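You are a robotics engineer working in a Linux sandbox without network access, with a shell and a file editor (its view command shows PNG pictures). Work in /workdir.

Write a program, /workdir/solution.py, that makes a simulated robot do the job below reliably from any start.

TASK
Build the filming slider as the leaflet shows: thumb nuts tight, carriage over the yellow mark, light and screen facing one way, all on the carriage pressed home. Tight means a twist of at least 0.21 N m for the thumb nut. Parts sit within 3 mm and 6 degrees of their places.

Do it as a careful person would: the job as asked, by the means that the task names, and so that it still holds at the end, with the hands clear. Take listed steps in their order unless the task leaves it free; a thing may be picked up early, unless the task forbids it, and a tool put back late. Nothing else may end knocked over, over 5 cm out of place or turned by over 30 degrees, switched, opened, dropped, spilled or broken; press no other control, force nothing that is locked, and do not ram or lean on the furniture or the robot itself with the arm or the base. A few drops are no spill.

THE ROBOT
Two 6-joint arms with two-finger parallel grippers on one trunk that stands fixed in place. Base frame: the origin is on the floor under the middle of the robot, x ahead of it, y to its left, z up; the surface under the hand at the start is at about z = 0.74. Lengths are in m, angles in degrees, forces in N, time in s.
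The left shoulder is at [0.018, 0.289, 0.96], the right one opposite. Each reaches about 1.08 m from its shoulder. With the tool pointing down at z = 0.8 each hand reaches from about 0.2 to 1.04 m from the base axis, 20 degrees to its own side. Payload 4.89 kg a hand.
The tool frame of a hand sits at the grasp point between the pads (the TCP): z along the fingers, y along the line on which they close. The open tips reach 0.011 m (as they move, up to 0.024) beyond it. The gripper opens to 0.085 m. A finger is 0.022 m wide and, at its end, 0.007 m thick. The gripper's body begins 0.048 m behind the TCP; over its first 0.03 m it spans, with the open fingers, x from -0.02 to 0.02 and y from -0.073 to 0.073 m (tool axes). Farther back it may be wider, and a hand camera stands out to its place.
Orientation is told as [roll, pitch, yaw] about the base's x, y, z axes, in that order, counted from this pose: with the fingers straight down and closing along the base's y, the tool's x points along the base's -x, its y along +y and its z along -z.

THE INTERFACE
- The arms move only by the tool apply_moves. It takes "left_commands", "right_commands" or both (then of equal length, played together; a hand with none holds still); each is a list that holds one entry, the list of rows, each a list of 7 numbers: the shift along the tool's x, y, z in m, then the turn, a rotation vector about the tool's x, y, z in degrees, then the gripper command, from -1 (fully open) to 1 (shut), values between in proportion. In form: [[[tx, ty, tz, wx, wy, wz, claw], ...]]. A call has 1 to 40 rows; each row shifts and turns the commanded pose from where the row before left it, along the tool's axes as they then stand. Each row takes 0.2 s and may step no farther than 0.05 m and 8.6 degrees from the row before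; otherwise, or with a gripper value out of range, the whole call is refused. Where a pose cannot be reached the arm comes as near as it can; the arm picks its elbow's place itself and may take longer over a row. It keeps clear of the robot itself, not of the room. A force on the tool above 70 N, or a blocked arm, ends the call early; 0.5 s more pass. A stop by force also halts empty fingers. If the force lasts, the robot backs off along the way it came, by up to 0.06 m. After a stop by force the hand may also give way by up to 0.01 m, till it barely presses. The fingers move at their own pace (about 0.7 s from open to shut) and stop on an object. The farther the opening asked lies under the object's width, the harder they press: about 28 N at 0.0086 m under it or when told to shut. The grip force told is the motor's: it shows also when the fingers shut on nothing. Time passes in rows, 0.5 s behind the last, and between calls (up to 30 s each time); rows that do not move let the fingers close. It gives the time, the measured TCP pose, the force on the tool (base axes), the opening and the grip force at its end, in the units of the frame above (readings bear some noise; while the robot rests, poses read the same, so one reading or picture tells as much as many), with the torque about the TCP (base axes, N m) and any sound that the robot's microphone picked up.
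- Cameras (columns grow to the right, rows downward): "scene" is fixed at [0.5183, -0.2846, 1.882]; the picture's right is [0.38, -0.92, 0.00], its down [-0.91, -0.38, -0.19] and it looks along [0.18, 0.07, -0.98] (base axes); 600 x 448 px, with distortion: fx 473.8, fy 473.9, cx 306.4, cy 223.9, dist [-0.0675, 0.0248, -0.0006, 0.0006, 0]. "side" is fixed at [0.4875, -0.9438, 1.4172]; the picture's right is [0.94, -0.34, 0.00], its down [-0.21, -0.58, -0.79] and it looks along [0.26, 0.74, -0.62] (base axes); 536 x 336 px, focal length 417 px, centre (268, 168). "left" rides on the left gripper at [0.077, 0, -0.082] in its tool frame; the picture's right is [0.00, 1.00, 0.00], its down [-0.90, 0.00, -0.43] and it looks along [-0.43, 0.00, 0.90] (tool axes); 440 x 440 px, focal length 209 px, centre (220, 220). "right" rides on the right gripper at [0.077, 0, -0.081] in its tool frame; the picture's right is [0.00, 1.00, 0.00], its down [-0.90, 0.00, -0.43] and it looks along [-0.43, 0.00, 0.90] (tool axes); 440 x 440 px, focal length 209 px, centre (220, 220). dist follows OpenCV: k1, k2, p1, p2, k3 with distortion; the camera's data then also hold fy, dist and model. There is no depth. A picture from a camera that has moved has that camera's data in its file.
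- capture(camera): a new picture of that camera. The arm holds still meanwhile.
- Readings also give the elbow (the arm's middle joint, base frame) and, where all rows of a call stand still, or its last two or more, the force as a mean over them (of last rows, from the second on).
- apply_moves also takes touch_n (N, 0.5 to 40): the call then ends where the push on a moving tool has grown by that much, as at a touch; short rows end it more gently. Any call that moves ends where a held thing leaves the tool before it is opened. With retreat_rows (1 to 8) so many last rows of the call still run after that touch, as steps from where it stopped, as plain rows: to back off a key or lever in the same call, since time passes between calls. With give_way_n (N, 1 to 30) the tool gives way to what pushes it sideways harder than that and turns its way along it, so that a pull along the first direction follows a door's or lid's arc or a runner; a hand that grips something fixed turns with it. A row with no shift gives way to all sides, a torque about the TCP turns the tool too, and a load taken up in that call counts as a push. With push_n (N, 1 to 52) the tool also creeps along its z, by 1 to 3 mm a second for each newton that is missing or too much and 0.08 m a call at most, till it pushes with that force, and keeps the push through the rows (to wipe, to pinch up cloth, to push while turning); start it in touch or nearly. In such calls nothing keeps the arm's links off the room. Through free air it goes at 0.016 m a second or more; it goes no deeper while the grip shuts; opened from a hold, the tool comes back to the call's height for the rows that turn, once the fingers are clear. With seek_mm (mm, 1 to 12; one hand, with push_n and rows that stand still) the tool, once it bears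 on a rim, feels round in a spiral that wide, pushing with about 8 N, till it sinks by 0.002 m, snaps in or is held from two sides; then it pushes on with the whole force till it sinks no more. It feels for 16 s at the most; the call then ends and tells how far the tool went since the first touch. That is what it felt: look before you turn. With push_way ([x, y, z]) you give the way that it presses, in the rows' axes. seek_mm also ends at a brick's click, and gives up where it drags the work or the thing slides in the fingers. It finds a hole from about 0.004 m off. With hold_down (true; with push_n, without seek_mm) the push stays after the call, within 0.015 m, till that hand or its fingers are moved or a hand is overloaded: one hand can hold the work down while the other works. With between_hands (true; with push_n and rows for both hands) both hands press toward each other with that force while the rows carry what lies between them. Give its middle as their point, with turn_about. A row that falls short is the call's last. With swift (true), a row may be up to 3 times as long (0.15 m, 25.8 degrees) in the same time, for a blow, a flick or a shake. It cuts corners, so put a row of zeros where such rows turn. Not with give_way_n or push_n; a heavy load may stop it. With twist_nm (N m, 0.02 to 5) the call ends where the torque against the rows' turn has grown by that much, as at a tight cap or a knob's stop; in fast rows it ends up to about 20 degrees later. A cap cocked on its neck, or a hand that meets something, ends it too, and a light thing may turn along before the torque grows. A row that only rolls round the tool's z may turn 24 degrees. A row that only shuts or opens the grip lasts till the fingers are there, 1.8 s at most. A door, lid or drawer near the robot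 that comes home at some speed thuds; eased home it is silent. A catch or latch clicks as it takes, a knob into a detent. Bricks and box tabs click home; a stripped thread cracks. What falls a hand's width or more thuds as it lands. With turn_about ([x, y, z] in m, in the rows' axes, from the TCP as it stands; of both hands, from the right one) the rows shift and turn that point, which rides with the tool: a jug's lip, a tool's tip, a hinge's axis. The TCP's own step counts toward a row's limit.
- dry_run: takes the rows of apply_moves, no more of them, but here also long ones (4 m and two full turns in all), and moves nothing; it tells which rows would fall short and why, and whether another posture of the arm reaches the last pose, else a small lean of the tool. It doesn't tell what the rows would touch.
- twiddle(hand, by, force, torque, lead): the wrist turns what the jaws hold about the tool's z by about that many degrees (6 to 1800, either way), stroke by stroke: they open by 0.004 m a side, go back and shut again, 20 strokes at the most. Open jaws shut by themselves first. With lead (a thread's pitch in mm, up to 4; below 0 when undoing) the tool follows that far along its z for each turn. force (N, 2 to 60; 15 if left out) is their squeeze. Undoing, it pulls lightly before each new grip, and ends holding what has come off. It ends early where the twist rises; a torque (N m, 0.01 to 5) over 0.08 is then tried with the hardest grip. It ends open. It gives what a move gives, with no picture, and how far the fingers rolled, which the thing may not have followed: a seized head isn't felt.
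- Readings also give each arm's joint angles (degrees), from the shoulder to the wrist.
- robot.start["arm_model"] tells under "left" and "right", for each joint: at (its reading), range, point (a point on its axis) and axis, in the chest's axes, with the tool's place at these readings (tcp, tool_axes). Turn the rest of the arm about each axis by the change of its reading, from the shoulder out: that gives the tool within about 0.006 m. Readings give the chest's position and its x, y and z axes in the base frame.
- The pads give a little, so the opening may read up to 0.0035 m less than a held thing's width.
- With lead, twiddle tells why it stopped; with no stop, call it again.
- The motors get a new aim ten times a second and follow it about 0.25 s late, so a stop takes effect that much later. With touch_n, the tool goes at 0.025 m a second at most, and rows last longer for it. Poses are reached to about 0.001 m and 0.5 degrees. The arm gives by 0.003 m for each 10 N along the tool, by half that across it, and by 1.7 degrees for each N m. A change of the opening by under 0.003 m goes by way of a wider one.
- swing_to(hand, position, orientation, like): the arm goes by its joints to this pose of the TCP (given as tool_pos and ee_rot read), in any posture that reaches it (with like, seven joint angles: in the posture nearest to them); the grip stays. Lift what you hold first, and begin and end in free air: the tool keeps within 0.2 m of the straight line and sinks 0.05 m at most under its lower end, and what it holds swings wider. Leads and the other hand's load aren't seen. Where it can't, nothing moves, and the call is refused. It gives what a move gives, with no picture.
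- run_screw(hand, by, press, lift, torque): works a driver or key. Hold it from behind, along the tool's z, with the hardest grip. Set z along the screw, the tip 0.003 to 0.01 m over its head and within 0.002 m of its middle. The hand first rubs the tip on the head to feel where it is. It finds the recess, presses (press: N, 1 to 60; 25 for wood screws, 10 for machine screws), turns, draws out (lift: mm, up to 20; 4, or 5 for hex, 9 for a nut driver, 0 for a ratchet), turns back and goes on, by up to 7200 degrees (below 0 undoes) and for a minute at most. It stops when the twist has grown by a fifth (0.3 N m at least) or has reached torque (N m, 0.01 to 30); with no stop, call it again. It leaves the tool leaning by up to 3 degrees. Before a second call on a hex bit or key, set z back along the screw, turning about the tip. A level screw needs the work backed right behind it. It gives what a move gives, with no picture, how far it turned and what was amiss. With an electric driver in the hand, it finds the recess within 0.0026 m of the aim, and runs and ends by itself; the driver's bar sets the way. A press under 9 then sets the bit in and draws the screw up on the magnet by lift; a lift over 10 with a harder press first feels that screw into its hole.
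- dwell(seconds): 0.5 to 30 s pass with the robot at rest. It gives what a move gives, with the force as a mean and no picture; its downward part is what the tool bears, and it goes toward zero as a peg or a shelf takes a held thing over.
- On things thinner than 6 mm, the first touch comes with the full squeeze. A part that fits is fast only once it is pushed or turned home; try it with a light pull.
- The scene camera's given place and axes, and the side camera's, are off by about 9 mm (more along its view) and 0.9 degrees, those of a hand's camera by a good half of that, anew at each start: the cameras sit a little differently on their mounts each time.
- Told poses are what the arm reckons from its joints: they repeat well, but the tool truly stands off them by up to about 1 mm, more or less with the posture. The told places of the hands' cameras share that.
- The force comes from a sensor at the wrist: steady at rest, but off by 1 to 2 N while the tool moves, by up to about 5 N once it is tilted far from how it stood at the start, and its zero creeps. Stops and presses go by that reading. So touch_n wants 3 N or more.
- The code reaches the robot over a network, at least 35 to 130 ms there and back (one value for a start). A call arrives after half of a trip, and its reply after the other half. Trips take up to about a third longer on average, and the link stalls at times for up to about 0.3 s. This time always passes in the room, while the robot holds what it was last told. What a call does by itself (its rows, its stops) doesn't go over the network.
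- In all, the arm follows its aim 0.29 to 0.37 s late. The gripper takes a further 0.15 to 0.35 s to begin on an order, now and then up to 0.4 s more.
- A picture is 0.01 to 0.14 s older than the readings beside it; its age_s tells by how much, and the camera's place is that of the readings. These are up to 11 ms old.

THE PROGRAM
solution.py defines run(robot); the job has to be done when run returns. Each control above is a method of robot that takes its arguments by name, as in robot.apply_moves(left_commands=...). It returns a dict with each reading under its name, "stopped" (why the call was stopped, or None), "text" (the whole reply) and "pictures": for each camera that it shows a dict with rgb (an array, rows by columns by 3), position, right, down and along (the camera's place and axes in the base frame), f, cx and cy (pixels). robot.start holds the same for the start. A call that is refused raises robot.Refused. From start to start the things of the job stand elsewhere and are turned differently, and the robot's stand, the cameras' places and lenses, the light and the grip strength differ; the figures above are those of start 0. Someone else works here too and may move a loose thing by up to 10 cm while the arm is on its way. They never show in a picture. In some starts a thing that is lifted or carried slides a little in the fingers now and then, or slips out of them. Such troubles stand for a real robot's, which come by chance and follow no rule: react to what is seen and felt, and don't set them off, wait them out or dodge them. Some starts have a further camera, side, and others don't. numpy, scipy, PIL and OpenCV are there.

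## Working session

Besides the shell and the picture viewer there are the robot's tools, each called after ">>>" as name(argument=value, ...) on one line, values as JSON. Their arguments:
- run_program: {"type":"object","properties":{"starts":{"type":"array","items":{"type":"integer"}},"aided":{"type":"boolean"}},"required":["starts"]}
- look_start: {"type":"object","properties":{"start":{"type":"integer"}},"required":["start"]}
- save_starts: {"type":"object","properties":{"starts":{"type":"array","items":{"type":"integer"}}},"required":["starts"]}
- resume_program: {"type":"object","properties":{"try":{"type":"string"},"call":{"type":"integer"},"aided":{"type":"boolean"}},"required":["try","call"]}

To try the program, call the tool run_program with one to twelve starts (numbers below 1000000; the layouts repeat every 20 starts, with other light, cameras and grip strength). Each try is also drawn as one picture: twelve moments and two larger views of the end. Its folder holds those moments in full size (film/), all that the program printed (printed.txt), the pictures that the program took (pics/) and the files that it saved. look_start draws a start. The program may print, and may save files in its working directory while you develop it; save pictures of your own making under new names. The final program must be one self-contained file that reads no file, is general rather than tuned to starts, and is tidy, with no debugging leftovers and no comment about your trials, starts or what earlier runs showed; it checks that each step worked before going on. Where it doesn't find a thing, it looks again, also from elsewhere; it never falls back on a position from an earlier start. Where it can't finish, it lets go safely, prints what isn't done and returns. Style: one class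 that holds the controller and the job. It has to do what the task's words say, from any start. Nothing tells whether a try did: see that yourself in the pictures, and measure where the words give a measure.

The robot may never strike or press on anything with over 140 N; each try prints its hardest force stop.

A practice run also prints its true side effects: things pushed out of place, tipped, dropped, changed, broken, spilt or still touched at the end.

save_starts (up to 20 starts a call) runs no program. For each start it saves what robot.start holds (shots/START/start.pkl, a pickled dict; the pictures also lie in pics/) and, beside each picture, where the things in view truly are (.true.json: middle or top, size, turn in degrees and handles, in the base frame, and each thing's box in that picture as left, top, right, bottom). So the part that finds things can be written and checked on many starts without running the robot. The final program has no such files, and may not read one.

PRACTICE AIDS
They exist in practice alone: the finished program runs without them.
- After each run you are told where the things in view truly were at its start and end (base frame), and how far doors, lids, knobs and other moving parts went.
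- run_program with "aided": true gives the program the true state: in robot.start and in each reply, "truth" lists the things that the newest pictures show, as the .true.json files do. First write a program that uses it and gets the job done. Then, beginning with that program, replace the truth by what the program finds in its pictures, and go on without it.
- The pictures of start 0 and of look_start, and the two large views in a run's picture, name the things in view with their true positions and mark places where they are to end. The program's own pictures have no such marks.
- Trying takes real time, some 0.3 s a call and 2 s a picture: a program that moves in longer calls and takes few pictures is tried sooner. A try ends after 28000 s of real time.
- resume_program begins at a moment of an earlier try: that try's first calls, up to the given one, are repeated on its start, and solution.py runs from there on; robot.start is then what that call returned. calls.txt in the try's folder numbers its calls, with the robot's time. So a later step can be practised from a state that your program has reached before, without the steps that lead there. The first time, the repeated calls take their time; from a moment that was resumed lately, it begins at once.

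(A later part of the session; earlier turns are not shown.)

```bash
cd /workdir && sed -n 1,360p src/e_job.py
```

```text
    # ---- knowing where things are

    def survey(self):
        """Finds the bed, calibrates both cameras on it, and finds the leaflet and the parts."""
        self.things = []
        for ahead, aside in ((0.62, 0.24), (0.74, 0.28), (0.5, 0.3)):
            for hand in HANDS:
                self.fly(hand, hand_pose([ahead, aside * SIDE[hand] - 0.07, self.table + 0.33]))
            far = [self.look(hand) for hand in HANDS]
            rating, self.bed.pose = max([(self.find_bed([view]), self.bed.pose) for view in far],
                                        key=itemgetter(0))
            self.note("bed rating", rating)
            if rating > 0.05:
                break
        else:
            raise RuntimeError("the slider bed was not found")
        self.things, near = [self.bed], []
        for hand in HANDS:
            far += self.overview(hand)
            for distance, yaw, lean in ((0.25, -90 * SIDE[hand], 0), (0.24, 0, 20), (0.22, 90 * SIDE[hand], 0)):
                end = carry(self.bed.pose, [-0.13 * SIDE[hand], 0, 0.012])
                near.append(self.look_at(hand, end, distance, yaw, lean))
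        self.calibrate(far, near)
        leaflet = new_thing("leaflet", leaflet_pose(far, self.bed)[1] @ LEAFLET_SLOPE)
        self.settle(far, leaflet)
        self.things += [leaflet, new_thing("prop", leaflet.pose @ inv(LEAFLET_SLOPE))]
        self.lost = [new_thing(name) for name in KIT]
        self.take_stock(far + near)
        self.things += [new_thing(name) for name in HOLDERS.values()]
        self.place_holders()
        spots = [thing.pose[:3, 3] for thing in self.loose(*KIT)]
        spots += [carry(leaflet.pose, (0.2 * s, 0, 0)) for s in SIDES]
        self.area = cv2.convexHull(np.float32(spots)[:, :2].copy())

    def overview(self, hand):
        """Views of the hand's half of the table."""
        s = SIDE[hand]
        return [self.look_at(hand, self.bed.pose[:3, 3] + offset, distance, yaw, lean)
                for offset, distance, yaw, lean in (((-0.08, 0.33 * s, 0), 0.33, 40 * s, 0),
                                                    ((0.14, 0.3 * s, 0), 0.37, -20 * s, 0),
                                                    ((0.1, 0.05 * s, 0), 0.42, -10 * s, 12))]

    def find_bed(self, views):
        """Looks for the bed anywhere in the views; its y is to point away from the robot."""
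        rating = self.recognise(views, self.bed)
        if rating:
            self.bed.pose = pose(*self.bed.pose[:3, 3], wrap(yaw_of(self.bed.pose) + 90, 180) - 90)
        return rating

    def calibrate(self, far, near):
        """Finds how the cameras sit on the hands, and the table's height."""
        for hand in HANDS:
            self.mounts[hand] = rough_mount([view for view in far + near if view.hand == hand])
        for view in far + near:
            view.camera = view.told @ self.mounts[view.hand]
            view.open = ~grow(silhouette(view, view.gripper, view.tool), 5)
        self.find_bed(far[:2])
        fit_mounts(far, self.bed, self.mounts, (6, 5, 4, 3, 3))
        fit_mounts(far + near, self.bed, self.mounts, (5, 4, 3, 3, 2, 2, 2) * 2)
        self.table = self.bed.pose[2, 3]
        self.note("calibrated", [edge_match(view, self.bed, [])[0] for view in far + near])
        if min(agreement([view for view in near if view.hand == hand], self.bed, []) for hand in HANDS) < 0.5:
            raise RuntimeError("the cameras could not be calibrated")

    def take_stock(self, views):
        """Finds all things whose place is not known; for those that the views do not show, looks again."""
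        for thing in sorted(self.lost, key=lambda thing: KIT.index(thing.name)):
            if thing.pose is not None:
                self.hunt(views, thing)
            elif self.recognise(views, thing) < 0.3:
                views = views + [self.look_at(hand, self.bed.pose[:3, 3] + (x, 0.45 * SIDE[hand], 0), 0.4,
                                              60 * SIDE[hand]) for hand in HANDS for x in (-0.12, 0.15)]
                if self.recognise(views, thing) < 0.3:
                    raise RuntimeError("the %s was not found" % thing.name)
            self.note("found", thing.name, self.rating(views, thing))
            self.lost = [other for other in self.lost if other is not thing]
            self.things.append(thing)
            if thing.name in PALE_SIDE and self.stands(thing) and facing(views, thing, self.things) < 0:
                thing.pose = thing.pose @ pose(yaw=180)

    def hunt(self, views, thing):
        """Looks for a thing that has fallen or been moved: all over the table, then closely and in any pose."""
        last, step = thing.pose, self.next_step()
        guesses = [last]
        if self.recognise(views, thing, self.rests(thing, FACES)) > 0.12:
            guesses.insert(0, thing.pose)
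        self.note("hunt", thing.name, self.rating(views, thing) if len(guesses) > 1 else 0, thing.pose[:3, 3], last[:3, 3])
        spots = [np.r_[carry(T, thing.shape.middle)[:2], self.table + 0.02] for T in guesses]
        spots.append((spots[-1] + self.bed.pose[:3, 3]) / 2)
        if step and step.name == thing.name and norm((last - step.goal)[:2, 3]) < 0.03:
            guesses += [shifted(step.goal, z=step.travel * share) for share in (0, 0.5, 1)]
            spots.insert(0, carry(step.goal, thing.shape.middle))
        for spot in spots:
            hand, thing.pose = HANDS[int(spot[1] < 0)], last
            heading = self.posture(hand, hand_pose(spot)).heading + 25 * (self.mishaps % 3 - 1)
            close = [self.look_at(hand, spot, 0.24, heading + yaw, lean)
                     for yaw, lean in ((-110, 0), (0, 15), (110, 0))]
            self.locate(close, thing, guesses + fallen_poses(close, thing, self.things, self.table, spot), last)
            self.note("located", self.rating(close, thing), agreement(close, thing, self.things), carry(thing.pose, thing.shape.middle), thing.pose[2, :3], heights(thing.shape, thing.pose).min() - self.table)
            if self.borne_out(close, thing):
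                return
        thing.pose = last
        raise RuntimeError("the %s was not found again" % thing.name)

    def place_holders(self):
        """Puts the rack and the stand where the parts that they hold are."""
        for name, holder in HOLDERS.items():
            poses = [thing.pose for thing in self.loose(name)
                     if self.stands(thing) and thing.pose[2, 3] > self.table + HOLDER_HEIGHT / 2]
            if len(poses) == KIT.count(name):
                self.loose(holder)[0].pose = pose(*np.mean(poses, 0)[:2, 3], self.table, yaw_of(poses[0]))

    def review(self):
        """Looks over the whole table again, and finds what has moved."""
        views = [view for hand in HANDS for view in self.overview(hand)]
        self.restack()
        fit(views, self.built, self.things, (4, 4, 0), (0, 0, 2), self.bed.pose)
        self.note("review bed", agreement(views, self.bed, self.things))
        if agreement(views, self.bed, self.things) < 0.4:
            everything, self.things = self.things, [thing for thing in self.things if not thing.support]
            self.find_bed(views)
            self.things = everything
        self.restack()
        for thing in self.loose(*KIT):
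            self.settle(views, thing)
            self.note("review", thing.name, self.rating(views, thing))
            if self.rating(views, thing) < 0.3 and not self.borne_out(views, thing):
                self.forget(thing)
        self.take_stock(views)
        self.place_holders()

    def loose(self, *names):
        return [thing for thing in self.things if thing.name in names and not thing.support]

    def stands(self, thing):
        """Whether a thing is upright on the table or in its holder."""
        return tilt_of(thing.pose) < 0.5 and thing.pose[2, 3] < self.table + HOLDER_HEIGHT + MM

    def restack(self):
        """Puts the slider's parts, as known, back on their places on the level bed."""
        self.bed.pose = pose(*self.bed.pose[:2, 3], self.table, yaw_of(self.bed.pose))
        for thing in self.built[1:]:
            thing.pose = thing.support.pose @ thing.place

    def part(self, name):
        return next((thing for thing in self.built if thing.name == name), None)

    def next_step(self):
        """The leaflet's step that is due, or None."""
        for name, under, at, travel in STEPS[len(self.built) - 1:]:
            support, place = self.part(under), pose(*MM * np.array(at))
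            return Record(name=name, support=support, place=place, goal=support.pose @ place, travel=travel * MM)
        return None

    def gauge(self, view, support):
        """Fits the slider as a whole, then what rides on the rails, then the support alone."""
        self.restack()
        before = self.bed.pose  # DEV
        fit([view], self.built, self.things, (2, 2, 0.6), (0.1, 0.1, 0.7), self.bed.pose)
        self.note("bed", untwist(inv(before) @ self.bed.pose), edge_match(view, self.bed, self.things))
        carriage = self.part("carriage")
        if carriage:
            tower = [thing for thing in self.built[1:] if thing is carriage or thing.support is not self.bed]
            fit([view], tower, self.things, (3, 0.4, 0.3), (0.3, 0.2, 0.4), carriage.pose)
            carriage.place[0, 3] = (inv(self.bed.pose) @ carriage.pose)[0, 3]
            self.note("tower", untwist(inv(self.bed.pose) @ carriage.pose))
        if support.support:
            before = support.pose  # DEV
            fit([view], [support], self.things, (0.5, 0.5, 0.2), (0.2, 0.2, 0.6), support.pose, (3, 2, 2))
            self.note("support", untwist(inv(before) @ support.pose), edge_match(view, support, self.things))
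        shares, counts = np.transpose([edge_match(view, thing, self.things) for thing in self.built])
        self.note("gauge", shares @ counts / counts.sum())
        if shares @ counts < 0.45 * counts.sum():
            raise RuntimeError("the slider is not where it was")

    # ---- choosing a hand and a grip

    @staticmethod
    def overtop(shape, at, T, opening):
        """How far the tool has to rise from T for its fingers to be above a shape at a pose."""
        return heights(shape, at).max() - heights(gripper_shape(round(opening / MM)), T).min() + 0.01

    def practicable(self, at, grasp):
        """Whether a grasp on a thing at a pose leaves the hand upright enough and above the table."""
        T = at @ grasp.pose
        if T[2, 2] > -0.37 or abs(T[2, 1]) > 0.57:
            return False
        return min(heights(body, T).min() - room for body, room in
                   ((HAND_BODY, 0.006), (gripper_shape(round(grasp.width / MM)), 0.001))) > self.table

    def strain(self, hand, thing, at, grasp, rise=None):
        """How awkward it is to hold the thing at a pose and to rise from there; infinite if it cannot be done."""
        if not self.practicable(at, grasp):
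            return np.inf
        T, opening = at @ grasp.pose, grasp.width + GAP
        rise = rise or max(self.overtop(thing.shape, at, T, grasp.width), 0.035) + 0.005
        if not (self.reaches(hand, T) and self.reaches(hand, shifted(T, z=rise))):
            return np.inf
        way = [shifted(T, z=z) for z in np.linspace(0, rise, 4)]
        if not all(self.clear(hand, step, opening, 0.001, [thing]) for step in way):
            return np.inf
        if any(touching(body, step, thing.shape, at, room) for step in way
               for body, room in ((HAND_BODY, 0.012), (gripper_shape(round(opening / MM)), 0))):
            return np.inf
        posture = self.posture(hand, way[-1])
        cramped = not self.clear(hand, T, opening, 0.007, [thing])
        return (5 * cramped + np.abs(hand_angles(T)[1:]).sum() / 2 + (posture.roll / 70) ** 2
                + 8 * ramp(posture.spare, 0.08, 0) + abs(posture.heading) / 30 + 20 * self.misses(hand, T))

    def holds(self, thing, at, grasps, rise=None, among=None):
        """For each hand and key, the easiest grasp on the thing at a pose, with its cost."""
        best = {}
        for grasp, hand in product(grasps, HANDS):
            if among is None or (hand, grasp.key) in among:
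                cost = grasp.cost + self.strain(hand, thing, at, grasp, rise)
                if cost < best.get((hand, grasp.key), (np.inf,))[0]:
                    best[hand, grasp.key] = cost, grasp
        return best

    @staticmethod
    def plan(thing, taking, leaving):
        """The best of the holds that serve at both ends of a way, or None."""
        plans = [Record(thing=thing, hand=key[0], grasp=leaving[key][1], cost=cost + leaving[key][0],
                        turn=grasp.pose @ inv(leaving[key][1].pose))
                 for key, (cost, grasp) in taking.items() if key in leaving]
        return min(plans, key=lambda plan: plan.cost, default=None)

    def free_places(self, thing, near, rest):
        """Poses on the bare table for a thing that lies as rest tells, those closest to a point first."""
        corners = self.area[:, 0]
        spots = np.mgrid[corners[:, 0].min():corners[:, 0].max():0.03, corners[:, 1].min():corners[:, 1].max():0.03]
        for spot in sorted(spots.reshape(2, -1).T, key=lambda spot: norm(spot - near[:2])):
            if cv2.pointPolygonTest(self.area, tuple(map(float, spot)), False) > 0:
                for yaw in range(0, (thing.period or 1) if tilt_of(rest) < 1 else 360, 45):
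                    at = pose(*spot, 0, yaw) @ rest
                    if not any(touching(thing.shape, at, other.shape, other.pose, 0.018)
                               for other in self.things if other is not thing):
                        yield at

    def grasps_for(self, thing, rests):
        """The spare grasps with which a thing can be set down in one of some rests."""
        grasps = spare_grasps(thing.name)
        keys = {grasp.key for grasp in grasps for rest in rests if self.practicable(rest, grasp)}
        return [grasp for grasp in grasps if grasp.key in keys]

    def stop_over(self, thing, near, suits, rest=None, grasps=None):
        """Takes a thing to a free place on the table that suits, and tells whether there was a way to."""
        rest = self.rests(thing, FACES)[0] if rest is None else rest
        grasps = self.grasps_for(thing, [rest]) if grasps is None else grasps
        taking = dict(sorted(self.holds(thing, thing.pose, grasps).items(), key=lambda item: item[1][0])[:40])
        for at in islice(self.free_places(thing, near, rest), 900 * bool(taking)):
            plan = suits(at) and self.plan(thing, taking, self.holds(thing, at, grasps, among=taking))
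            if plan:
                self.note("RELAY", thing.name, plan.hand, hand_angles(thing.pose @ plan.turn @ plan.grasp.pose), hand_angles(at @ plan.grasp.pose), plan.grasp.key, plan.grasp.cost, at[:2, 3], at[2, :3])
                self.pick(plan)
                self.put_down(plan.hand, at)
                return True
        return False

    def turn_over(self, thing):
        """Makes one move that brings a fallen thing nearer to standing, and tells whether there was one.

        It is stood on its underside, or else on one of its ends, or else laid down where there is more room.
        """
        def leads_on(grasps, at):
            return any(self.strain(hand, thing, at, grasp) < 36 for grasp, hand in product(grasps, HANDS))

        middle = carry(thing.pose, thing.shape.middle)
        upright, *ends = self.rests(thing, FACES[[0, 1, 2] if KINDS[thing.name].grips[0].yaw == 0 else [0, 3, 4]])
        as_it_is = shifted(thing.pose, *-middle[:2], self.table - heights(thing.shape, thing.pose).min())
        same = levelled(thing.shape, as_it_is, self.table)
        return (self.stop_over(thing, middle, lambda at: True)
                or any(self.stop_over(thing, middle, partial(leads_on, self.grasps_for(thing, onward)[::3]), rest)
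                       for rest, onward in [(end, [upright]) for end in ends] + [(same, [upright, *ends])])
                or self.stop_over(thing, middle, lambda at: True, as_it_is, level_grasps(thing)))

    def set_upright(self, thing):
        """Brings a fallen thing back onto its underside, on the table, and looks at it after each move."""
        for _ in range(5):
            if self.stands(thing) or not self.turn_over(thing):
                break
            self.forget(thing)
            self.take_stock([])
        if not self.stands(thing):
            raise RuntimeError("the %s cannot be set upright" % thing.name)

    def make_room(self):
        """Moves the parts that the slider would keep the hands from once it has grown tall."""
        tower = new_thing("tower", self.bed.pose)

        def handy(thing, at):
            self.things.append(tower)
            holds = self.holds(thing, at, fitting_grasps(thing.name))
            self.things.pop()
            return bool(holds)

        for thing in self.loose("bar", "light", "microphone", "windscreen"):
            if not handy(thing, thing.pose):
                self.stop_over(thing, carry(self.bed.pose, [0, -0.15, 0]), partial(handy, thing))

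    def fitting_plan(self, name, goal, rise):
        """A plan that takes a loose part of that name to the goal; moves it or a neighbour first if need be."""
        things, grasps = self.loose(name), fitting_grasps(name)

        def direct(thing, at, limit=np.inf):
            plan = self.plan(thing, self.holds(thing, at, grasps, among=leaving), leaving)
            return plan if plan and plan.cost < limit else None

        for _ in range(4):
            leaving = self.holds(things[0], goal, grasps, rise)
            plans = [direct(thing, thing.pose) for thing in things]
            if any(plans):
                return min(filter(None, plans), key=lambda plan: plan.cost)
            least = 2 * min((cost for cost, _ in leaving.values()), default=0)
            moves = [(thing, (thing.pose + goal)[:3, 3] / 2, partial(direct, thing, limit=least + more))
                     for more in (6, 25) for thing in things if leaving]
            spot = (things[0].pose if leaving else goal)[:3, 3]
            moves += [(other, other.pose[:3, 3], lambda at: norm(at[:3, 3] - spot) > 0.2)
                      for other in sorted(self.loose(*KIT), key=lambda other: norm(other.pose[:3, 3] - spot))
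                      if other.name not in (name, *HOLDERS) and norm(other.pose[:3, 3] - spot) < 0.17]
            if not any(self.stop_over(*move) for move in moves):
                break
        raise RuntimeError("no hand can take the %s to its place" % name)

    # ---- taking a part

    def sight(self, view, thing):
        """Fits a loose thing's pose in a view."""
        self.settle([view], thing, 0.004)
        self.note("sight", thing.name, self.rating([view], thing), edge_match(view, thing, self.things))
        if self.rating([view], thing) < 0.15:
            raise RuntimeError("the %s is not where it was" % thing.name)

    def pick(self, plan):
        """Takes a thing from the table and lifts it."""
        hand, thing, grasp = plan.hand, plan.thing, plan.grasp
        thing.pose = thing.pose @ plan.turn

        def above(height):
            return shifted(thing.pose @ grasp.pose, z=height)

        if thing.name in ("rail", *PALE_SIDE) and self.stands(thing):
            heading = self.posture(hand, above(0)).heading
            view = self.look_at(hand, carry(thing.pose, thing.shape.middle), 0.28,
                                heading + wrap(yaw_of(thing.pose) + 90 - heading, 180))
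            self.sight(view, thing)
            self.note("facing", thing.name in PALE_SIDE and facing([view], thing, self.things))
            if thing.name in PALE_SIDE and facing([view], thing, self.things) < -0.25:
                thing.pose = thing.pose @ pose(yaw=180)
                raise RuntimeError("the %s faces the other way" % thing.name)
        over = self.overtop(thing.shape, thing.pose, above(0), grasp.width)
        self.set_opening(hand, FULL_OPENING)
        self.travel(hand, self.drawn_in(hand, above(over + 0.06)))
        self.sight(self.look(hand), thing)
        self.set_opening(hand, grasp.width + GAP)
        self.move(hand, above(over), step=0.015, rest=2)
        self.sight(self.look(hand), thing)
        self.move(hand, above(over - 0.005))
        if self.move(hand, above(0), step=0.005, touch_n=7):
            self.missed[hand].append(above(0))
```

```bash
cd /workdir && sed -n 360,712p src/e_job.py
```

```text
            self.missed[hand].append(above(0))
            raise RuntimeError("the fingers met something beside the %s" % thing.name)
        self.move(hand, above(0))
        self.grip(hand, grasp.width - 0.005 if thing.name == "windscreen" else 0)
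        if not -0.004 < self.opening(hand) - grasp.width < 0.003:
            raise RuntimeError("the fingers did not close on the %s" % thing.name)
        before = thing.pose  # DEV
        thing.pose = shifted(thing.pose, *(-self.tool(hand)[:3, 1] * (inv(self.tool(hand)) @ above(0))[1, 3]))
        view = self.look(hand)
        self.settle([view], thing)
        self.note("match", edge_match(view, thing, self.things))
        self.note("grasped", self.opening(hand), untwist(inv(before) @ thing.pose), untwist(inv(self.tool(hand) @ inv(grasp.pose)) @ thing.pose))
        self.held[hand] = Record(thing=thing, seat=inv(self.tool(hand)) @ thing.pose, grasp=grasp, origin=thing.pose,
                                 width=self.opening(hand), trace=traced(view, thing, self.things))
        if self.move(hand, shifted(self.tool(hand), z=0.035), step=0.008):
            raise RuntimeError("the %s did not come up" % thing.name)

    def check_hold(self, hand, view):
        """Finds whether the held part sits as it was taken, has sunk in the fingers, or has also turned."""
        held, tool = self.held[hand], self.tool(hand)
        others = [thing for thing in self.things if thing is not held.thing]
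        pads = hand_pose(carry(tool, [0, 0, fingertip(held.grasp.width) - 0.005]), hand_angles(tool)[0])
        sunk = [np.r_[0, 0, z * MM, 0, 0, 0] for z in np.arange(2, 24, 2.5)]
        tipped = [np.r_[x * MM, 0, z * MM, 0, tilt * DEG, 0] for z in (0, 3, 6)
                  for x, tilt in ((-3, 0), (3, 0), (0, -4), (0, 4), (0, -10), (0, 10))]
        best = (-1, None)
        for kicks, shift, turn, doubt in (([], 0.1, 0.1, 0), (sunk, (0.15, 0.15, 3), 0.15, 0.03),
                                          (tipped, (2, 0.3, 3), (0.3, 3, 0.3), 0.2)):
            trace = Record(shape=held.trace, pose=tool @ held.seat)
            score = best_fit([view], trace, others, kicks, shift, turn, pads, (3, 3, 2, 2))
            self.note("hold", score, untwist(inv(pads) @ trace.pose @ inv(held.seat) @ inv(tool) @ pads))
            doubt += 5 * norm((trace.pose - held.thing.pose)[:3, 3])
            if score - doubt > best[0]:
                best = (score - doubt, trace.pose)
                self.note("SLID" if kicks else "held", doubt)
            if score > 0.85:
                break
        held.seat = inv(tool) @ best[1]
        self.follow()

    def let_go(self, hand):
        """Opens the fingers and rises clear of what they held."""
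        held, self.held[hand] = self.held[hand], None
        self.grip(hand, held.grasp.width + GAP)
        rise = self.overtop(held.thing.shape, held.thing.pose, self.tool(hand), held.grasp.width) + 0.005
        self.move(hand, shifted(self.tool(hand), z=rise), step=0.01)
        if self.clear(hand, self.tool(hand), FULL_OPENING, 0.002):
            self.set_opening(hand, FULL_OPENING)
        self.move(hand, self.drawn_in(hand, shifted(self.tool(hand), z=0.04)), step=0.01)

    def put_down(self, hand, at):
        """Sets the held thing down, by touch."""
        held = self.held[hand]

        def above(height):
            return shifted(at @ inv(held.seat), z=height)

        self.travel(hand, self.drawn_in(hand, above(0.05)))
        self.check_hold(hand, self.look(hand))
        self.move(hand, above(0.025), step=0.005, rest=2)
        self.move(hand, above(0.02), step=0.003, rest=1)
        self.sink(hand, 0.026, 0.001, 3.5)
        if held.thing.name == "phone" and held.thing.pose[2, 3] > at[2, 3] + 0.008:
            self.feel_round(hand)
        self.note("put down", untwist(inv(at) @ held.thing.pose))
        held.thing.pose = shifted(at, *(held.thing.pose - at)[:2, 3])
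        self.let_go(hand)

    # ---- putting a part on

    def sink(self, hand, depth, step, force):
        """Lowers the hand by the depth, or till it pushes with the force."""
        return self.move(hand, shifted(self.tool(hand), z=-depth), step=step, touch_n=force)

    def push(self, hand):
        return self.state[hand + "_contact_force"][2]

    def line_up(self, hand, support, place, height):
        """Looks at the held part and its support, and brings the part just over the height above its place.

        Tells whether it got there without touching anything.
        """
        held = self.held[hand]

        def above(gap):
            return shifted(support.pose @ place @ inv(held.seat), z=height + gap)

        for gap in (0.024, 0.008):
            if self.tool(hand)[2, 3] > above(gap)[2, 3] or gap < 0.01:
                if self.move(hand, above(gap), step=0.004, rest=2, touch_n=5):
                    return False
                view = self.look(hand)
                self.check_hold(hand, view)
                self.gauge(view, support)
                self.note("hover", untwist(inv(support.pose @ place) @ held.thing.pose))
        for gap in (0.005, 0.004, 0.003, 0.002):
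            step = untwist(inv(self.tool(hand)) @ above(gap))
            gain = 1 if norm(step[:2]) > 0.0015 else 0.6
            if self.move(hand, self.tool(hand) @ twist(step * (gain, gain, 1, 0.6, 0.6, 0.6)), step=0.002, rest=1,
                         touch_n=5):
                return False
            self.note("near", untwist(inv(support.pose @ place) @ held.thing.pose))
            if norm((inv(support.pose @ place) @ held.thing.pose)[:2, 3]) < 0.0004:
                break
        return True

    def bear_down(self, hand, limit, idle, home):
        """Steps down till the part is home, bears the limit or is found to slide freely."""
        height = self.tool(hand)[2, 3]
        for _ in range(14):
            if home() or self.push(hand) - idle > limit or self.tool(hand)[2, 3] < height - 0.004:
                break
            self.move(hand, shifted(self.tool(hand), z=-limit / 12000), rest=2)

    def feel_round(self, hand):
        """Searches in a small spiral, pushing lightly, for the way down; tells whether the hand sank."""
        height = self.tool(hand)[2, 3]
        self.play(hand, self.still(hand, 3), push_n=9, seek_mm=3, push_way=[float(-c) for c in self.tool(hand)[2, :3]])
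        return height - self.tool(hand)[2, 3] > 0.0015

    def put_on(self, hand, step):
        """Brings the held part over its place and slides it home by touch; where it catches, tries beside that."""
        held, heard, sturdy = self.held[hand], len(self.sounds), step.support is self.bed

        def left():
            return (inv(step.support.pose @ step.place) @ held.thing.pose)[2, 3]

        def home():
            if step.name in LATCHING:
                return "snap" in self.sounds[heard:]
            return self.push(hand) - idle > 1.5 and left() < SLACK.get(step.name, 0.002)

        self.travel(hand, self.drawn_in(hand, shifted(step.goal @ inv(held.seat), z=step.travel + 0.035)))
        height, idle = step.travel, self.push(hand)
        for attempt, nudge in enumerate(NUDGES[:6] if sturdy else NUDGES):
            if self.line_up(hand, step.support, step.place @ pose(*nudge), height):
                idle = self.push(hand)
            for _ in range(6):
                if home():
                    break
                if left() < 0.025 or not self.sink(hand, left() - 0.008, 0.0015, 4):
                    if left() > 0.002:
                        self.sink(hand, left() - 0.0015, 0.0005, 3.5)
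                self.note("down", untwist(inv(step.support.pose @ step.place) @ held.thing.pose), self.sounds[heard:])
                self.bear_down(hand, 10 if sturdy else min(5.5 + attempt, 8), idle, home)
                self.note("pressed", home(), self.push(hand) - idle, untwist(inv(step.support.pose @ step.place) @ held.thing.pose), self.sounds[heard:])
                if not home() and self.push(hand) - idle > 3 and not (sturdy and self.feel_round(hand)):
                    break
            if home():
                return
            self.note("CAUGHT", untwist(inv(step.support.pose @ step.place) @ held.thing.pose), self.sounds[heard:])
            height = float(np.clip(left(), 0, step.travel))
            self.move(hand, shifted(self.tool(hand), z=0.008), step=0.002)
        raise RuntimeError("the %s does not go on" % step.name)

    def tighten(self, hand, step):
        """Turns the held nut down its stud till it is tight; takes it off again if it binds on the way."""
        held, self.held[hand] = self.held[hand], None
        lowest = step.goal @ inv(held.seat)
        for torque in NUT_TORQUES:
            stop = self.act("twiddle", hand=hand, by=1800, force=15, torque=torque, lead=1.0)["stopped"] or ""
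            if stop:
                break
            x, y, z = (lowest - self.tool(hand))[:3, 3]
            self.move(hand, shifted(self.tool(hand), x, y, max(z, 0)), step=0.002)
        view, held.thing.pose = self.look(hand), step.goal
        self.gauge(view, self.bed)
        held.thing.pose = shifted(self.bed.pose @ step.place, z=0.002)
        kicks = [(0, 0, z * MM, 0, 0, 0) for z in (-3, 3, 6)]
        best_fit([view], held.thing, self.things, kicks, (0.5, 0.5, 3), 0)
        self.note("tight", stop, untwist(inv(self.bed.pose @ step.place) @ held.thing.pose))
        if held.thing.pose[2, 3] < step.goal[2, 3] + 0.003 and (not stop or "rose to the torque" in stop):
            held.thing.tight = bool(stop)
            self.held[hand] = held
            return
        for _ in range(7):
            self.act("twiddle", hand=hand, by=-1800, force=25, lead=-1.0)
            if self.opening(hand) < held.width + 0.002:
                self.set_opening(hand, 0)
                self.held[hand] = held
                break
        raise RuntimeError("the nut did not come tight")

    def count_in(self, thing, step):
        """Takes a part to be a piece of the slider."""
        thing.support, thing.place = step.support, step.place
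        self.built.append(thing)

    def inspect(self, hand, thing, step):
        """Checks in a picture that a part sits in its place, and counts it in if it does."""
        view = self.look(hand)
        self.count_in(thing, step)
        try:
            self.gauge(view, step.support)
            fit([view], [thing], self.things, 2, 2, thing.pose)
            self.note("placed", thing.name, untwist(inv(step.support.pose @ step.place) @ thing.pose), edge_match(view, thing, self.things))
            if not sits_at(thing, step.support.pose @ step.place) or edge_match(view, thing, self.things)[0] < 0.45:
                raise RuntimeError("the %s does not sit in its place" % thing.name)
        except RuntimeError:
            if not thing.tight:
                thing.support = None
                self.forget(self.built.pop())
                raise
        self.restack()

    def take_step(self):
        """Does the leaflet's next step."""
        step = self.next_step()
        for thing in self.loose(step.name):
            if sits_at(thing, step.goal):
                self.count_in(thing, step)
                return
        for thing in self.loose(*KIT):
            self.set_upright(thing)
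        if step.name == "cradle":
            self.make_room()
        plan = self.fitting_plan(step.name, step.goal, step.travel + 0.025)
        self.note("STEP", step.name, plan.hand, hand_angles(plan.thing.pose @ plan.turn @ plan.grasp.pose), plan.cost)
        self.pick(plan)
        self.put_on(plan.hand, step)
        if step.name == "nut":
            self.tighten(plan.hand, step)
        self.let_go(plan.hand)
        self.inspect(plan.hand, plan.thing, step)

    # ---- the whole job

    def unlatched(self):
        """How many of the joints on the carriage have not snapped home, or have popped open since."""
        return len(LATCHING) - self.sounds.count("snap") + self.sounds.count("pop")

    def off_mark(self):
        """How far along the rails the carriage is from the yellow mark."""
        return self.part("carriage").place[0, 3]

    def press_home(self, thing):
        """Takes hold of a built part, draws it and the carriage to the mark, and presses it till it snaps."""
        def open_way(hand, grasp):
            way = [thing.pose @ grasp.pose @ pose(z=-back) for back in (0, 0.02, 0.04, 0.08)]
            return all(self.reaches(hand, T) and self.clear(hand, T, grasp.width + 0.016, 0.001, [thing]) for T in way)

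        def cost(option):
            hand, grasp = option
            T = thing.pose @ grasp.pose
            return grasp.cost + 20 * abs(grasp.pose[1, 1]) + self.posture(hand, T).roll / 10 + 20 * T[2, 2]

        options = product(HANDS, [grasp for grasp in spare_grasps(thing.name) if self.practicable(thing.pose, grasp)])
        hand, grasp = next((option for option in sorted(options, key=cost) if open_way(*option)), (None, None))
        if not hand:
            return
        self.note("REGRIP", thing.name, hand, hand_angles(thing.pose @ grasp.pose), grasp.key, grasp.cost)
        self.set_opening(hand, FULL_OPENING)
        self.travel(hand, thing.pose @ grasp.pose @ pose(z=-0.08))
        self.gauge(self.look(hand), thing)
        self.set_opening(hand, grasp.width + 0.016)
        self.move(hand, thing.pose @ grasp.pose @ pose(z=-0.04), step=0.01, rest=2)
        if self.move(hand, thing.pose @ grasp.pose, step=0.004, touch_n=6):
            raise RuntimeError("the fingers met something beside the %s" % thing.name)
        self.move(hand, thing.pose @ grasp.pose)
        idle, unlatched = self.push(hand), self.unlatched()
        self.grip(hand, grasp.width - 0.005 if thing.name == "windscreen" else 0)
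        if abs(self.off_mark()) > MM:
            self.move(hand, shifted(thing.pose @ grasp.pose, *-self.off_mark() * self.bed.pose[:3, 0]), step=0.001)
        self.bear_down(hand, 4, idle, lambda: self.unlatched() < max(unlatched, 1))
        self.note("regripped", self.unlatched(), self.push(hand) - idle)
        self.grip(hand, grasp.width + 0.016)
        self.move(hand, self.tool(hand) @ pose(z=-0.08), step=0.01)
        self.gauge(self.look(hand), thing)

    def faults(self):
        """Looks at the slider from the front and tells what is amiss."""
        middle = carry(self.part("cradle").pose, [0, 0, 0.03])
        view = self.look_at(HANDS[int(middle[1] < 0)], middle, 0.26, yaw_of(self.bed.pose) + 90, 42)
        self.gauge(view, self.bed)
        self.note("final", self.off_mark(), [facing([view], self.part(name), self.things) for name in PALE_SIDE], [edge_match(view, thing, self.things)[0] for thing in self.built])
        checks = {"the carriage is not over the mark": abs(self.off_mark()) > 0.0025,
                  "a part on the carriage is not pressed home": self.unlatched() > 0,
                  "a nut is not tight": not all(thing.tight for thing in self.built if thing.name == "nut"),
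                  "light and screen do not face one way":
                      np.prod([facing([view], self.part(name), self.things) for name in PALE_SIDE]) < -0.1}
        return [fault for fault, found in checks.items() if found]

    def finish(self):
        """Checks the built slider, and puts right what can be."""
        for name in (*LATCHING, "riser"):
            if self.unlatched() > 0:
                self.press_home(self.part(name))
        for _ in range(3):
            faults = self.faults()
            if abs(self.off_mark()) <= 0.0015:
                break
            self.press_home(self.part("riser"))
        return faults

    def free_hands(self):
        """Takes the hands out from among the things, and puts back what they hold."""
        for hand in HANDS:
            if self.held[hand]:
                self.move(hand, self.drawn_in(hand, shifted(self.tool(hand), z=0.09)), step=0.005)
                self.put_down(hand, self.held[hand].origin)
            elif not self.clear(hand, self.tool(hand), FULL_OPENING, 0.022):
                opening = min(self.opening(hand) + GAP, FULL_OPENING)
                self.grip(hand, opening)
                ways = [[self.drawn_in(hand, shifted(self.tool(hand), *far * way)) for far in (0.02, 0.04, 0.06, 0.08)]
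                        for way in (np.array([0, 0, 1]), -self.tool(hand)[:3, 2])]
                way = max(ways, key=lambda way: sum(self.clear(hand, T, opening, 0) for T in way))
                self.move(hand, *way, step=0.01)
            self.grip(hand, FULL_OPENING)

    def persist(self, work):
        """Does a piece of work; after a mishap, frees the hands, looks round and tries again."""
        for attempt in range(ATTEMPTS):
            try:
                if attempt:
                    self.free_hands()
                    if self.area is not None:
                        self.review()
                return work()
            except (*TROUBLES, self.robot.Refused) as mishap:
                print("Mishap:", mishap)
                self.mishaps += 1
                self.note("MISHAP", mishap, "" if isinstance(mishap, RuntimeError) else __import__("traceback").format_exc())
                self.checkpoint()
        raise RuntimeError("gave up after %d attempts" % ATTEMPTS)

    def withdraw(self):
        """Leaves both hands empty, open and clear of the work."""
        for hand in HANDS:
            try:
                self.free_hands()
                self.fly(hand, self.home(hand))
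            except (*TROUBLES, self.robot.Refused) as mishap:
                print("Mishap:", mishap)
                held, self.held[hand] = self.held[hand], None
                if held:
                    self.sink(hand, self.tool(hand)[2, 3] - self.table, 0.004, 4)
                self.grip(hand, FULL_OPENING)
                self.move(hand, shifted(self.tool(hand), z=0.15), step=0.01, touch_n=10)

    def build(self):
        """Does the whole job and tells how it went."""
        try:
            self.persist(self.survey)
            while self.next_step():
                self.checkpoint()
                self.persist(self.take_step)
            self.checkpoint()
            faults = self.persist(self.finish)
        except RuntimeError as reason:
            missing = [name for name, *_ in STEPS[len(self.built) - 1:]]
            faults = [str(reason), "still to put on: " + ", ".join(missing) if missing else "the last check is missing"]
        self.withdraw()
        print("Not done: " + "; ".join(faults) if faults else "The slider is built.")
```

```bash
cd /workdir && cat src/z_dev.py; cat st.py rec.py
```

```text
def _fmt(a):
    if isinstance(a, np.ndarray) and a.shape == (6,):
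        return "[%.2f %.2f %.2f | %.2f %.2f %.2f]" % (*(a[:3] * 1000), *(a[3:] / DEG))
    if isinstance(a, (float, np.floating)):
        return "%.4g" % a
    if isinstance(a, (tuple, list, np.ndarray)):
        return "(" + " ".join(_fmt(x) for x in a) + ")"
    return str(a)


class Dev(SliderBuilder):
    def __init__(self, robot):
        import pickle, base64
        saved = pickle.loads(base64.b64decode(RESUME)) if RESUME and "arm_model" not in robot.start or RESUME and robot.start["clock"] > 1 else None
        if saved:
            robot.start["arm_model"] = saved["arm_model"]
        super().__init__(robot)
        self.arm_model = robot.start["arm_model"]
        self.states = {}
        self.logf = open("log.txt", "w")
        self.calls = 0
        self.pending = []
        self.record = []
        if saved:
            self.lost = []
            self.__dict__.update(saved)
            self.things += self.lost
            for t in self.things:
                t.shape = KINDS[t.name].shape
            for t, step in zip(self.built[1:], STEPS):
                t.place[2, 3] = step[2][2] * MM
            self.things = self.things[:len(self.things) - len(self.lost)]
            self.resumed = True

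    def checkpoint(self):
        import pickle
        if STOP is not None and len(self.built) > STOP:
            raise KeyboardInterrupt
        every = self.things + self.lost + [self.bed]
        every = [t for t in every if t.name != "junk"]
        shapes = [t.shape for t in every]
        for t in every:
            t.shape = None
        keep = {k: v for k, v in self.__dict__.items() if k not in ("robot", "state", "logf", "pending", "record", "states")}
        self.states[self.calls] = pickle.dumps(keep)
        for t, shape in zip(every, shapes):
            t.shape = shape
        self.note("CHECKPOINT", self.calls)

    def survey(self):
        if not getattr(self, "resumed", False):
            super().survey()

    def line_up(self, hand, *a):
        free = super().line_up(hand, *a)
        if BIAS:
            b = BIAS.pop(0)
            self.move(hand, shifted(self.tool(hand), b[0] * MM, b[1] * MM), rest=1)
        return free

    def fly(self, hand, goal):
        held = self.held[hand]
        if not (held and getattr(self, "armed", None) is not None):
            return super().fly(hand, goal)
        fraction, self.armed = self.armed, None
        poses = []
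        for leg in self.route(hand, goal):
            if norm(untwist(inv(leg[0]) @ leg[-1])) > 0.002:
                poses += leg[2:-1:2] + [leg[-1]] * 2
        rows = self.rows(hand, poses + [goal], 0.045)[:40]
        k = max(int(fraction * len(rows)) - 2, 0)
        self.set_opening(hand, held.width + 0.02)
        rows = rows[:k] + [row[:6] + [self.claw[hand]] for row in rows[k:k + 5]]
        self.play(hand, rows)
        self.note("DROPPED", held.thing.name, fraction, k, len(rows), held.thing.pose[:3, 3])
        self.held[hand] = None
        self.forget(held.thing)
        raise RuntimeError("dropped the " + held.thing.name)

    def put_on(self, hand, *a):
        name = self.held[hand].thing.name
        if DROP and name in DROP:
            self.armed = DROP.pop(name)
        return super().put_on(hand, *a)

    def drop_test(self):
        import random, traceback
        self.persist(self.survey)
        goals, T = {}, {"bed": self.bed.pose}
        for name, under, at, travel in STEPS:
            T[name] = T[under] @ pose(*MM * np.array(at))
            goals[name] = (T[name], travel * MM)
        names = random.sample(TEST[0], TEST[1])
        for name in names:
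            self.note("TEST", name)
            try:
                goal, travel = goals[name]
                plan = self.fitting_plan(name, goal, travel + 0.02)
                self.pick(plan)
                self.armed = random.uniform(0.15, 1.0)
                self.travel(plan.hand, self.drawn_in(plan.hand, shifted(goal @ inv(self.held[plan.hand].seat), z=travel + 0.03)))
            except RuntimeError as e:
                self.note("MISHAP", e)
            ok = False
            for attempt in range(3):
                try:
                    self.free_hands()
                    self.checkpoint()
                    self.review()
                    for thing in self.loose(*KIT):
                        if not self.stands(thing):
                            self.checkpoint()
                            self.set_upright(thing)
                            self.sight(self.look_at(HANDS[int(thing.pose[1, 3] < 0)], thing.pose[:3, 3], 0.22, 0), thing)
                    ok = True
                    break
                except (RuntimeError, self.robot.Refused) as e:
                    self.note("MISHAP", e)
            self.note("RESULT", name, ok, attempt)
            print(name, ok, attempt)
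            if not ok:
                self.free_hands()
                self.lost = []
                for thing in self.loose(*KIT):
                    if not self.stands(thing):
                        thing.name = "junk"

    def note(self, *a):
        self.logf.write(" ".join(_fmt(x) for x in a) + "\n")
        self.logf.flush()

    def flush(self):
        for n, v in self.pending:
            self.record.append(dict(n=n, hand=v.hand, told=v.told, camera=v.camera, tool=v.tool, f=v.f, centre=v.centre,
                                    opening=v.opening, held=v.held,
                                    things=[(t.name, t.pose.copy()) for t in self.things if t.pose is not None]))
        self.pending = []

    def act(self, control, **arguments):
        self.flush()
        self.calls += 1
        try:
            return super().act(control, **arguments)
        finally:
            self.logcall(control, arguments)

    def logcall(self, control, arguments):
        s = self.state
        if control == "capture":
            self.note("   #%d" % self.calls, "look", arguments["camera"], "HEARD" if "heard" in s["text"] else "")
            return
        hand = arguments.get("hand") or ("left" if "left_commands" in arguments else "right")
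        rows = arguments.get(hand + "_commands", [[]])[0]
        extra = {k: v for k, v in arguments.items() if not k.endswith("_commands") and k not in ("hand", "push_way")}
        self.note("   #%d" % self.calls, "%.1f" % s["clock"], control[:5], hand[0], len(rows), extra or "", s[hand + "_tool_pos"], "F",
                  s[hand + "_contact_force"], "T", s[hand + "_torque"], "w", s[hand + "_grip_width"], s[hand + "_finger_force"],
                  (s["stopped"] or "")[:150 if control != "apply_moves" else 70])
        odd = ""
        lines = [l for l in s["text"].split("\n") if not l.startswith(("left", "right", "chest", "clock", "stopped in row", "hardest"))]
        if odd or lines:
            self.note("      >", odd, lines)

    def look(self, hand):
        v = super().look(hand)
        v.opening = self.opening(hand)
        v.held = self.held[hand].thing.name if self.held[hand] else None
        self.pending.append((self.calls, v))
        return v


def run(robot):
    import pickle, traceback, time
    b = Dev(robot)
    t0 = time.process_time()
    try:
        b.drop_test() if TEST else b.build()
    except (Exception, KeyboardInterrupt):
        print(traceback.format_exc()[-300:])
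        b.note(traceback.format_exc())
    finally:
        b.flush()
        print("built", len(b.built) - 1, "calls", b.calls, "cpu %.0f" % (time.process_time() - t0), b.sounds)
        pickle.dump(dict(views=b.record, mounts=b.mounts, table=b.table, states=b.states), open("record.pkl", "wb"))
__name__='x'
exec(open('/workdir/rec.py').read())
def state(run,call=None):
    R=record(run); n=int(run.split('start')[1])
    call=max(R['states']) if call is None else call
    b=SliderBuilder(Fake(n)); b.note=lambda *a:None
    b.__dict__.update({k:v for k,v in pickle.loads(R['states'][call]).items() if k!='note'})
    b.things=[t for t in b.things if t.name!="junk"]
    for t in b.things+b.lost: t.shape=KINDS[t.name].shape; t.tight=getattr(t,"tight",True)
    return b,R
exec(open('/workdir/dev3.py').read())
import os
np.set_printoptions(suppress=True,precision=2,linewidth=170)
def record(run):
    d=sorted(glob.glob(f'/workdir/runs/{run}*'))[0]
    R=pickle.load(open(d+'/record.pkl','rb'))
    files=sorted(f for f in glob.glob(d+'/pics/*.png') if not os.path.basename(f).startswith('000_'))
    files.sort(key=lambda f:int(os.path.basename(f).split('_')[0]))
    files=[f for f in files if 'left' in f or 'right' in f]
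    files=files[-len(R["views"]):]
    R['by']={r['n']:dict(r,file=f) for r,f in zip(R['views'],files)}
    return R
_tint={}
def getview(R,n):
    r=R['by'][n]; rgb=np.array(Image.open(r['file']).convert('RGB'))
    v=Record(name='#%d %s'%(n,r['held'] or ''),hand=r['hand'],told=r['told'],camera=r['told']@R['mounts'][r['hand']],rgb=rgb,channels=edge_channels(rgb),f=r['f'],centre=r['centre'],tool=r['tool'],gripper=gripper_shape(round(r['opening']/MM)),opening=r['opening'],held=r['held'])
    v.open=~grow(silhouette(v,v.gripper,v.tool),6)
    t=tints(rgb); tt=table_tint(t,v.open)
    if tt is not None: _tint[v.hand]=tt
    v.colours=colour_maps(t-_tint[v.hand])
    things=[new_thing(name,T) for name,T in r['things'] if name!='junk']
    return v,things
if __name__=='__main__':
    a=sys.argv[1:]
    opt=dict(x.split('=') for x in a if '=' in x); a=[x for x in a if '=' not in x]
    R=record(a[0]); ims=[]
    half=float(opt.get('half',220)); N=int(opt.get('N',560)); c=np.array(eval(opt.get('c','220,220')))
    for n in a[1:]:
        v,things=getview(R,int(n))
        show=[t for t in things if t.name not in ('leaflet','prop')]
        if 'raw' in opt: show=[new_thing('nut',pose(z=9))]
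        ims.append(overlay(v,show,things,half=half,centre=c,N=N))
    sheet(ims,'/workdir/v/r.png',int(opt.get('cols',3)))
```

```bash
cd /workdir && cat dev3.py | head -60; python3 rec.py 027_start45 229 231 233 259 261 263 half=70 N=420 raw=1; grep -v '^   ' runs/027_start45*/log.txt | grep -n -E "CHECKPOINT|hunt|located|RELAY|MISHAP" | tail -40
```

```text
import json,glob,sys,pickle,time
exec(open('/workdir/dev2.py').read())
exec(compile(open('/workdir/src/d_class.py').read()+open('/workdir/src/e_job.py').read(),'class','exec'))
class Fake:
    def __init__(s,n): s.start=pickle.load(open(f'/workdir/shots/{n%20}/start.pkl','rb'))
def truth(n):
    T={}
    for f in glob.glob(f'/workdir/shots/{n%20}/pics/*.true.json'):
        for t in json.load(open(f))['things']: T[(t['name'],tuple(t['centre']))]=t
    return list(T.values())
def mkview(b,d,opening=85):
    v=Record(**d); v.camera=v.told@b.mounts[v.hand]; v.channels=edge_channels(v.rgb); v.gripper=gripper_shape(opening)
    v.open=~grow(silhouette(v,v.gripper,v.tool),6)
    t=tints(v.rgb); tt=table_tint(t,v.open)
    if tt is not None: b.tint[v.hand]=tt
    v.colours=colour_maps(t-b.tint[v.hand]); return v
def offline(n,run='006'):
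    b=SliderBuilder(Fake(n))
    bed,ds=pickle.load(open(f'/workdir/runs/{run}_start{n}/survey.pkl','rb'))
    b.bed.pose=bed; b.things=[b.bed]; b.note=lambda *a:None
    return b,[mkview(b,d) for d in ds]
def report(b,n):
    tr=truth(n); out=[]
    for t in b.things:
        c=[x for x in tr if NAMES.get(x['name'])==t.name]
        m=carry(t.pose,t.shape.middle)
        if not c: out.append('%s %s %.0f'%(t.name,np.round(m,3),yaw_of(t.pose))); continue
        x=min(c,key=lambda x:norm(m[:2]-x['centre'][:2]))
        out.append('%s %s y%.1f r%.2f'%(t.name,np.round((m-x['centre'])*1000,1),wrap(yaw_of(t.pose)-x['yaw'],t.period or 1) if t.period else 0,getattr(t,'score',0)))
    print('\n'.join(out))
421:hunt windscreen 0 (0.4641 0.07719 0.7567) (0.4641 0.07719 0.7567)
422:located 0.5857 0.7575 (0.4818 0.07768 0.7567) (-1 -1.301e-17 4.97e-16) -1.958e-13
424:MISHAP the windscreen cannot be set upright 
425:CHECKPOINT 637
437:RELAY windscreen left (-0.3296 37.5 5.717e-15) (40 -52.5 0) (0 0 307.5 9) 2.357 (0.4861 0.07702) (0 0 1)
447:hunt windscreen 0 (0.4862 0.07698 0.7402) (0.4862 0.07698 0.7402)
448:located 0.6196 0.7992 (0.4865 0.07715 0.7576) (-0.003033 -0.007577 -1) -0.004705
450:RELAY windscreen left (-44.7 37.9 0.2465) (180 -52.5 7.017e-15) (0 0 217.5 9) 2.517 (0.4641 0.07702) (-1 0 6.123e-17)
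461:hunt windscreen 0 (0.4636 0.07671 0.7567) (0.4636 0.07671 0.7567)
462:located 0.5457 0.6986 (0.4813 0.07728 0.7567) (1 -4.592e-18 -1.465e-15) -8.882e-15
464:RELAY windscreen left (0.354 37.5 7.001e-15) (40 -52.5 0) (0 0 307.5 9) 2.357 (0.4861 0.07702) (0 0 1)
474:hunt windscreen 0 (0.4859 0.07675 0.7402) (0.4859 0.07675 0.7402)
475:located 0.6116 0.7884 (0.4865 0.07783 0.7573) (0.000677 0.00176 -1) -0.004885
477:RELAY windscreen left (-53.18 37.57 0.08401) (180 -52.5 7.017e-15) (0 0 217.5 9) 2.517 (0.4641 0.07702) (-1 0 6.123e-17)
487:hunt windscreen 0 (0.4636 0.07714 0.7567) (0.4636 0.07714 0.7567)
488:located 0.5616 0.7254 (0.4808 0.07661 0.7567) (-1 -1.021e-18 -1.336e-15) -2.176e-14
490:RELAY windscreen left (-0.01256 37.5 6.797e-15) (40 -52.5 0) (0 0 307.5 9) 2.357 (0.4861 0.07702) (0 0 1)
500:hunt windscreen 0 (0.4862 0.07737 0.7402) (0.4862 0.07737 0.7402)
501:located 0.6093 0.7833 (0.4867 0.07792 0.7574) (0.0004569 -0.004165 -1) -0.004775
503:MISHAP the windscreen cannot be set upright 
504:CHECKPOINT 773
516:hunt windscreen 0.2746 (0.488 0.07825 0.7842) (0.4868 0.078 0.7794)
517:located 0.6445 0.8342 (0.4864 0.07792 0.7577) (0.004879 0.001181 -1) -0.004529
519:RELAY windscreen left (-39.9 37.52 0.2871) (180 -52.5 7.017e-15) (0 0 217.5 9) 2.517 (0.4641 0.07702) (-1 0 6.123e-17)
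529:hunt windscreen 0 (0.4636 0.07689 0.7567) (0.4636 0.07689 0.7567)
530:located 0.6135 0.7798 (0.4816 0.07744 0.7567) (-1 -4.411e-17 3.254e-15) -4.73e-14
532:RELAY windscreen left (-0.2555 37.5 6.593e-15) (40 -52.5 0) (0 0 307.5 9) 2.357 (0.4861 0.07702) (0 0 1)
542:hunt windscreen 0 (0.4864 0.07665 0.7402) (0.4864 0.07665 0.7402)
543:located 0.6485 0.8405 (0.4866 0.07691 0.7578) (0.002618 0.006154 -1) -0.004461
545:RELAY windscreen left (-56.61 37.61 0.3665) (180 -52.5 7.017e-15) (0 0 217.5 9) 2.517 (0.4641 0.07702) (-1 0 6.123e-17)
555:hunt windscreen 0 (0.464 0.07648 0.7567) (0.464 0.07648 0.7567)
556:located 0.6324 0.806 (0.482 0.07891 0.7567) (1 1.095e-17 3.62e-15) 1.963e-13
558:RELAY windscreen left (0.2453 37.5 6.593e-15) (40 -52.5 0) (0 0 307.5 9) 2.357 (0.4861 0.07702) (0 0 1)
568:hunt windscreen 0 (0.4866 0.07702 0.7402) (0.4866 0.07702 0.7402)
569:located 0.6443 0.8305 (0.487 0.07736 0.7576) (0.001633 -0.002741 -1) -0.004603
571:RELAY windscreen left (-49.75 37.59 0.157) (180 -52.5 7.017e-15) (0 0 217.5 9) 2.517 (0.4641 0.07702) (-1 0 6.123e-17)
581:hunt windscreen 0 (0.4644 0.07684 0.7567) (0.4644 0.07684 0.7567)
582:located 0.6361 0.8113 (0.4811 0.08033 0.7567) (-3.052e-17 1 3.84e-15) 1.211e-13
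584:MISHAP the windscreen cannot be set upright 
585:CHECKPOINT 915
```

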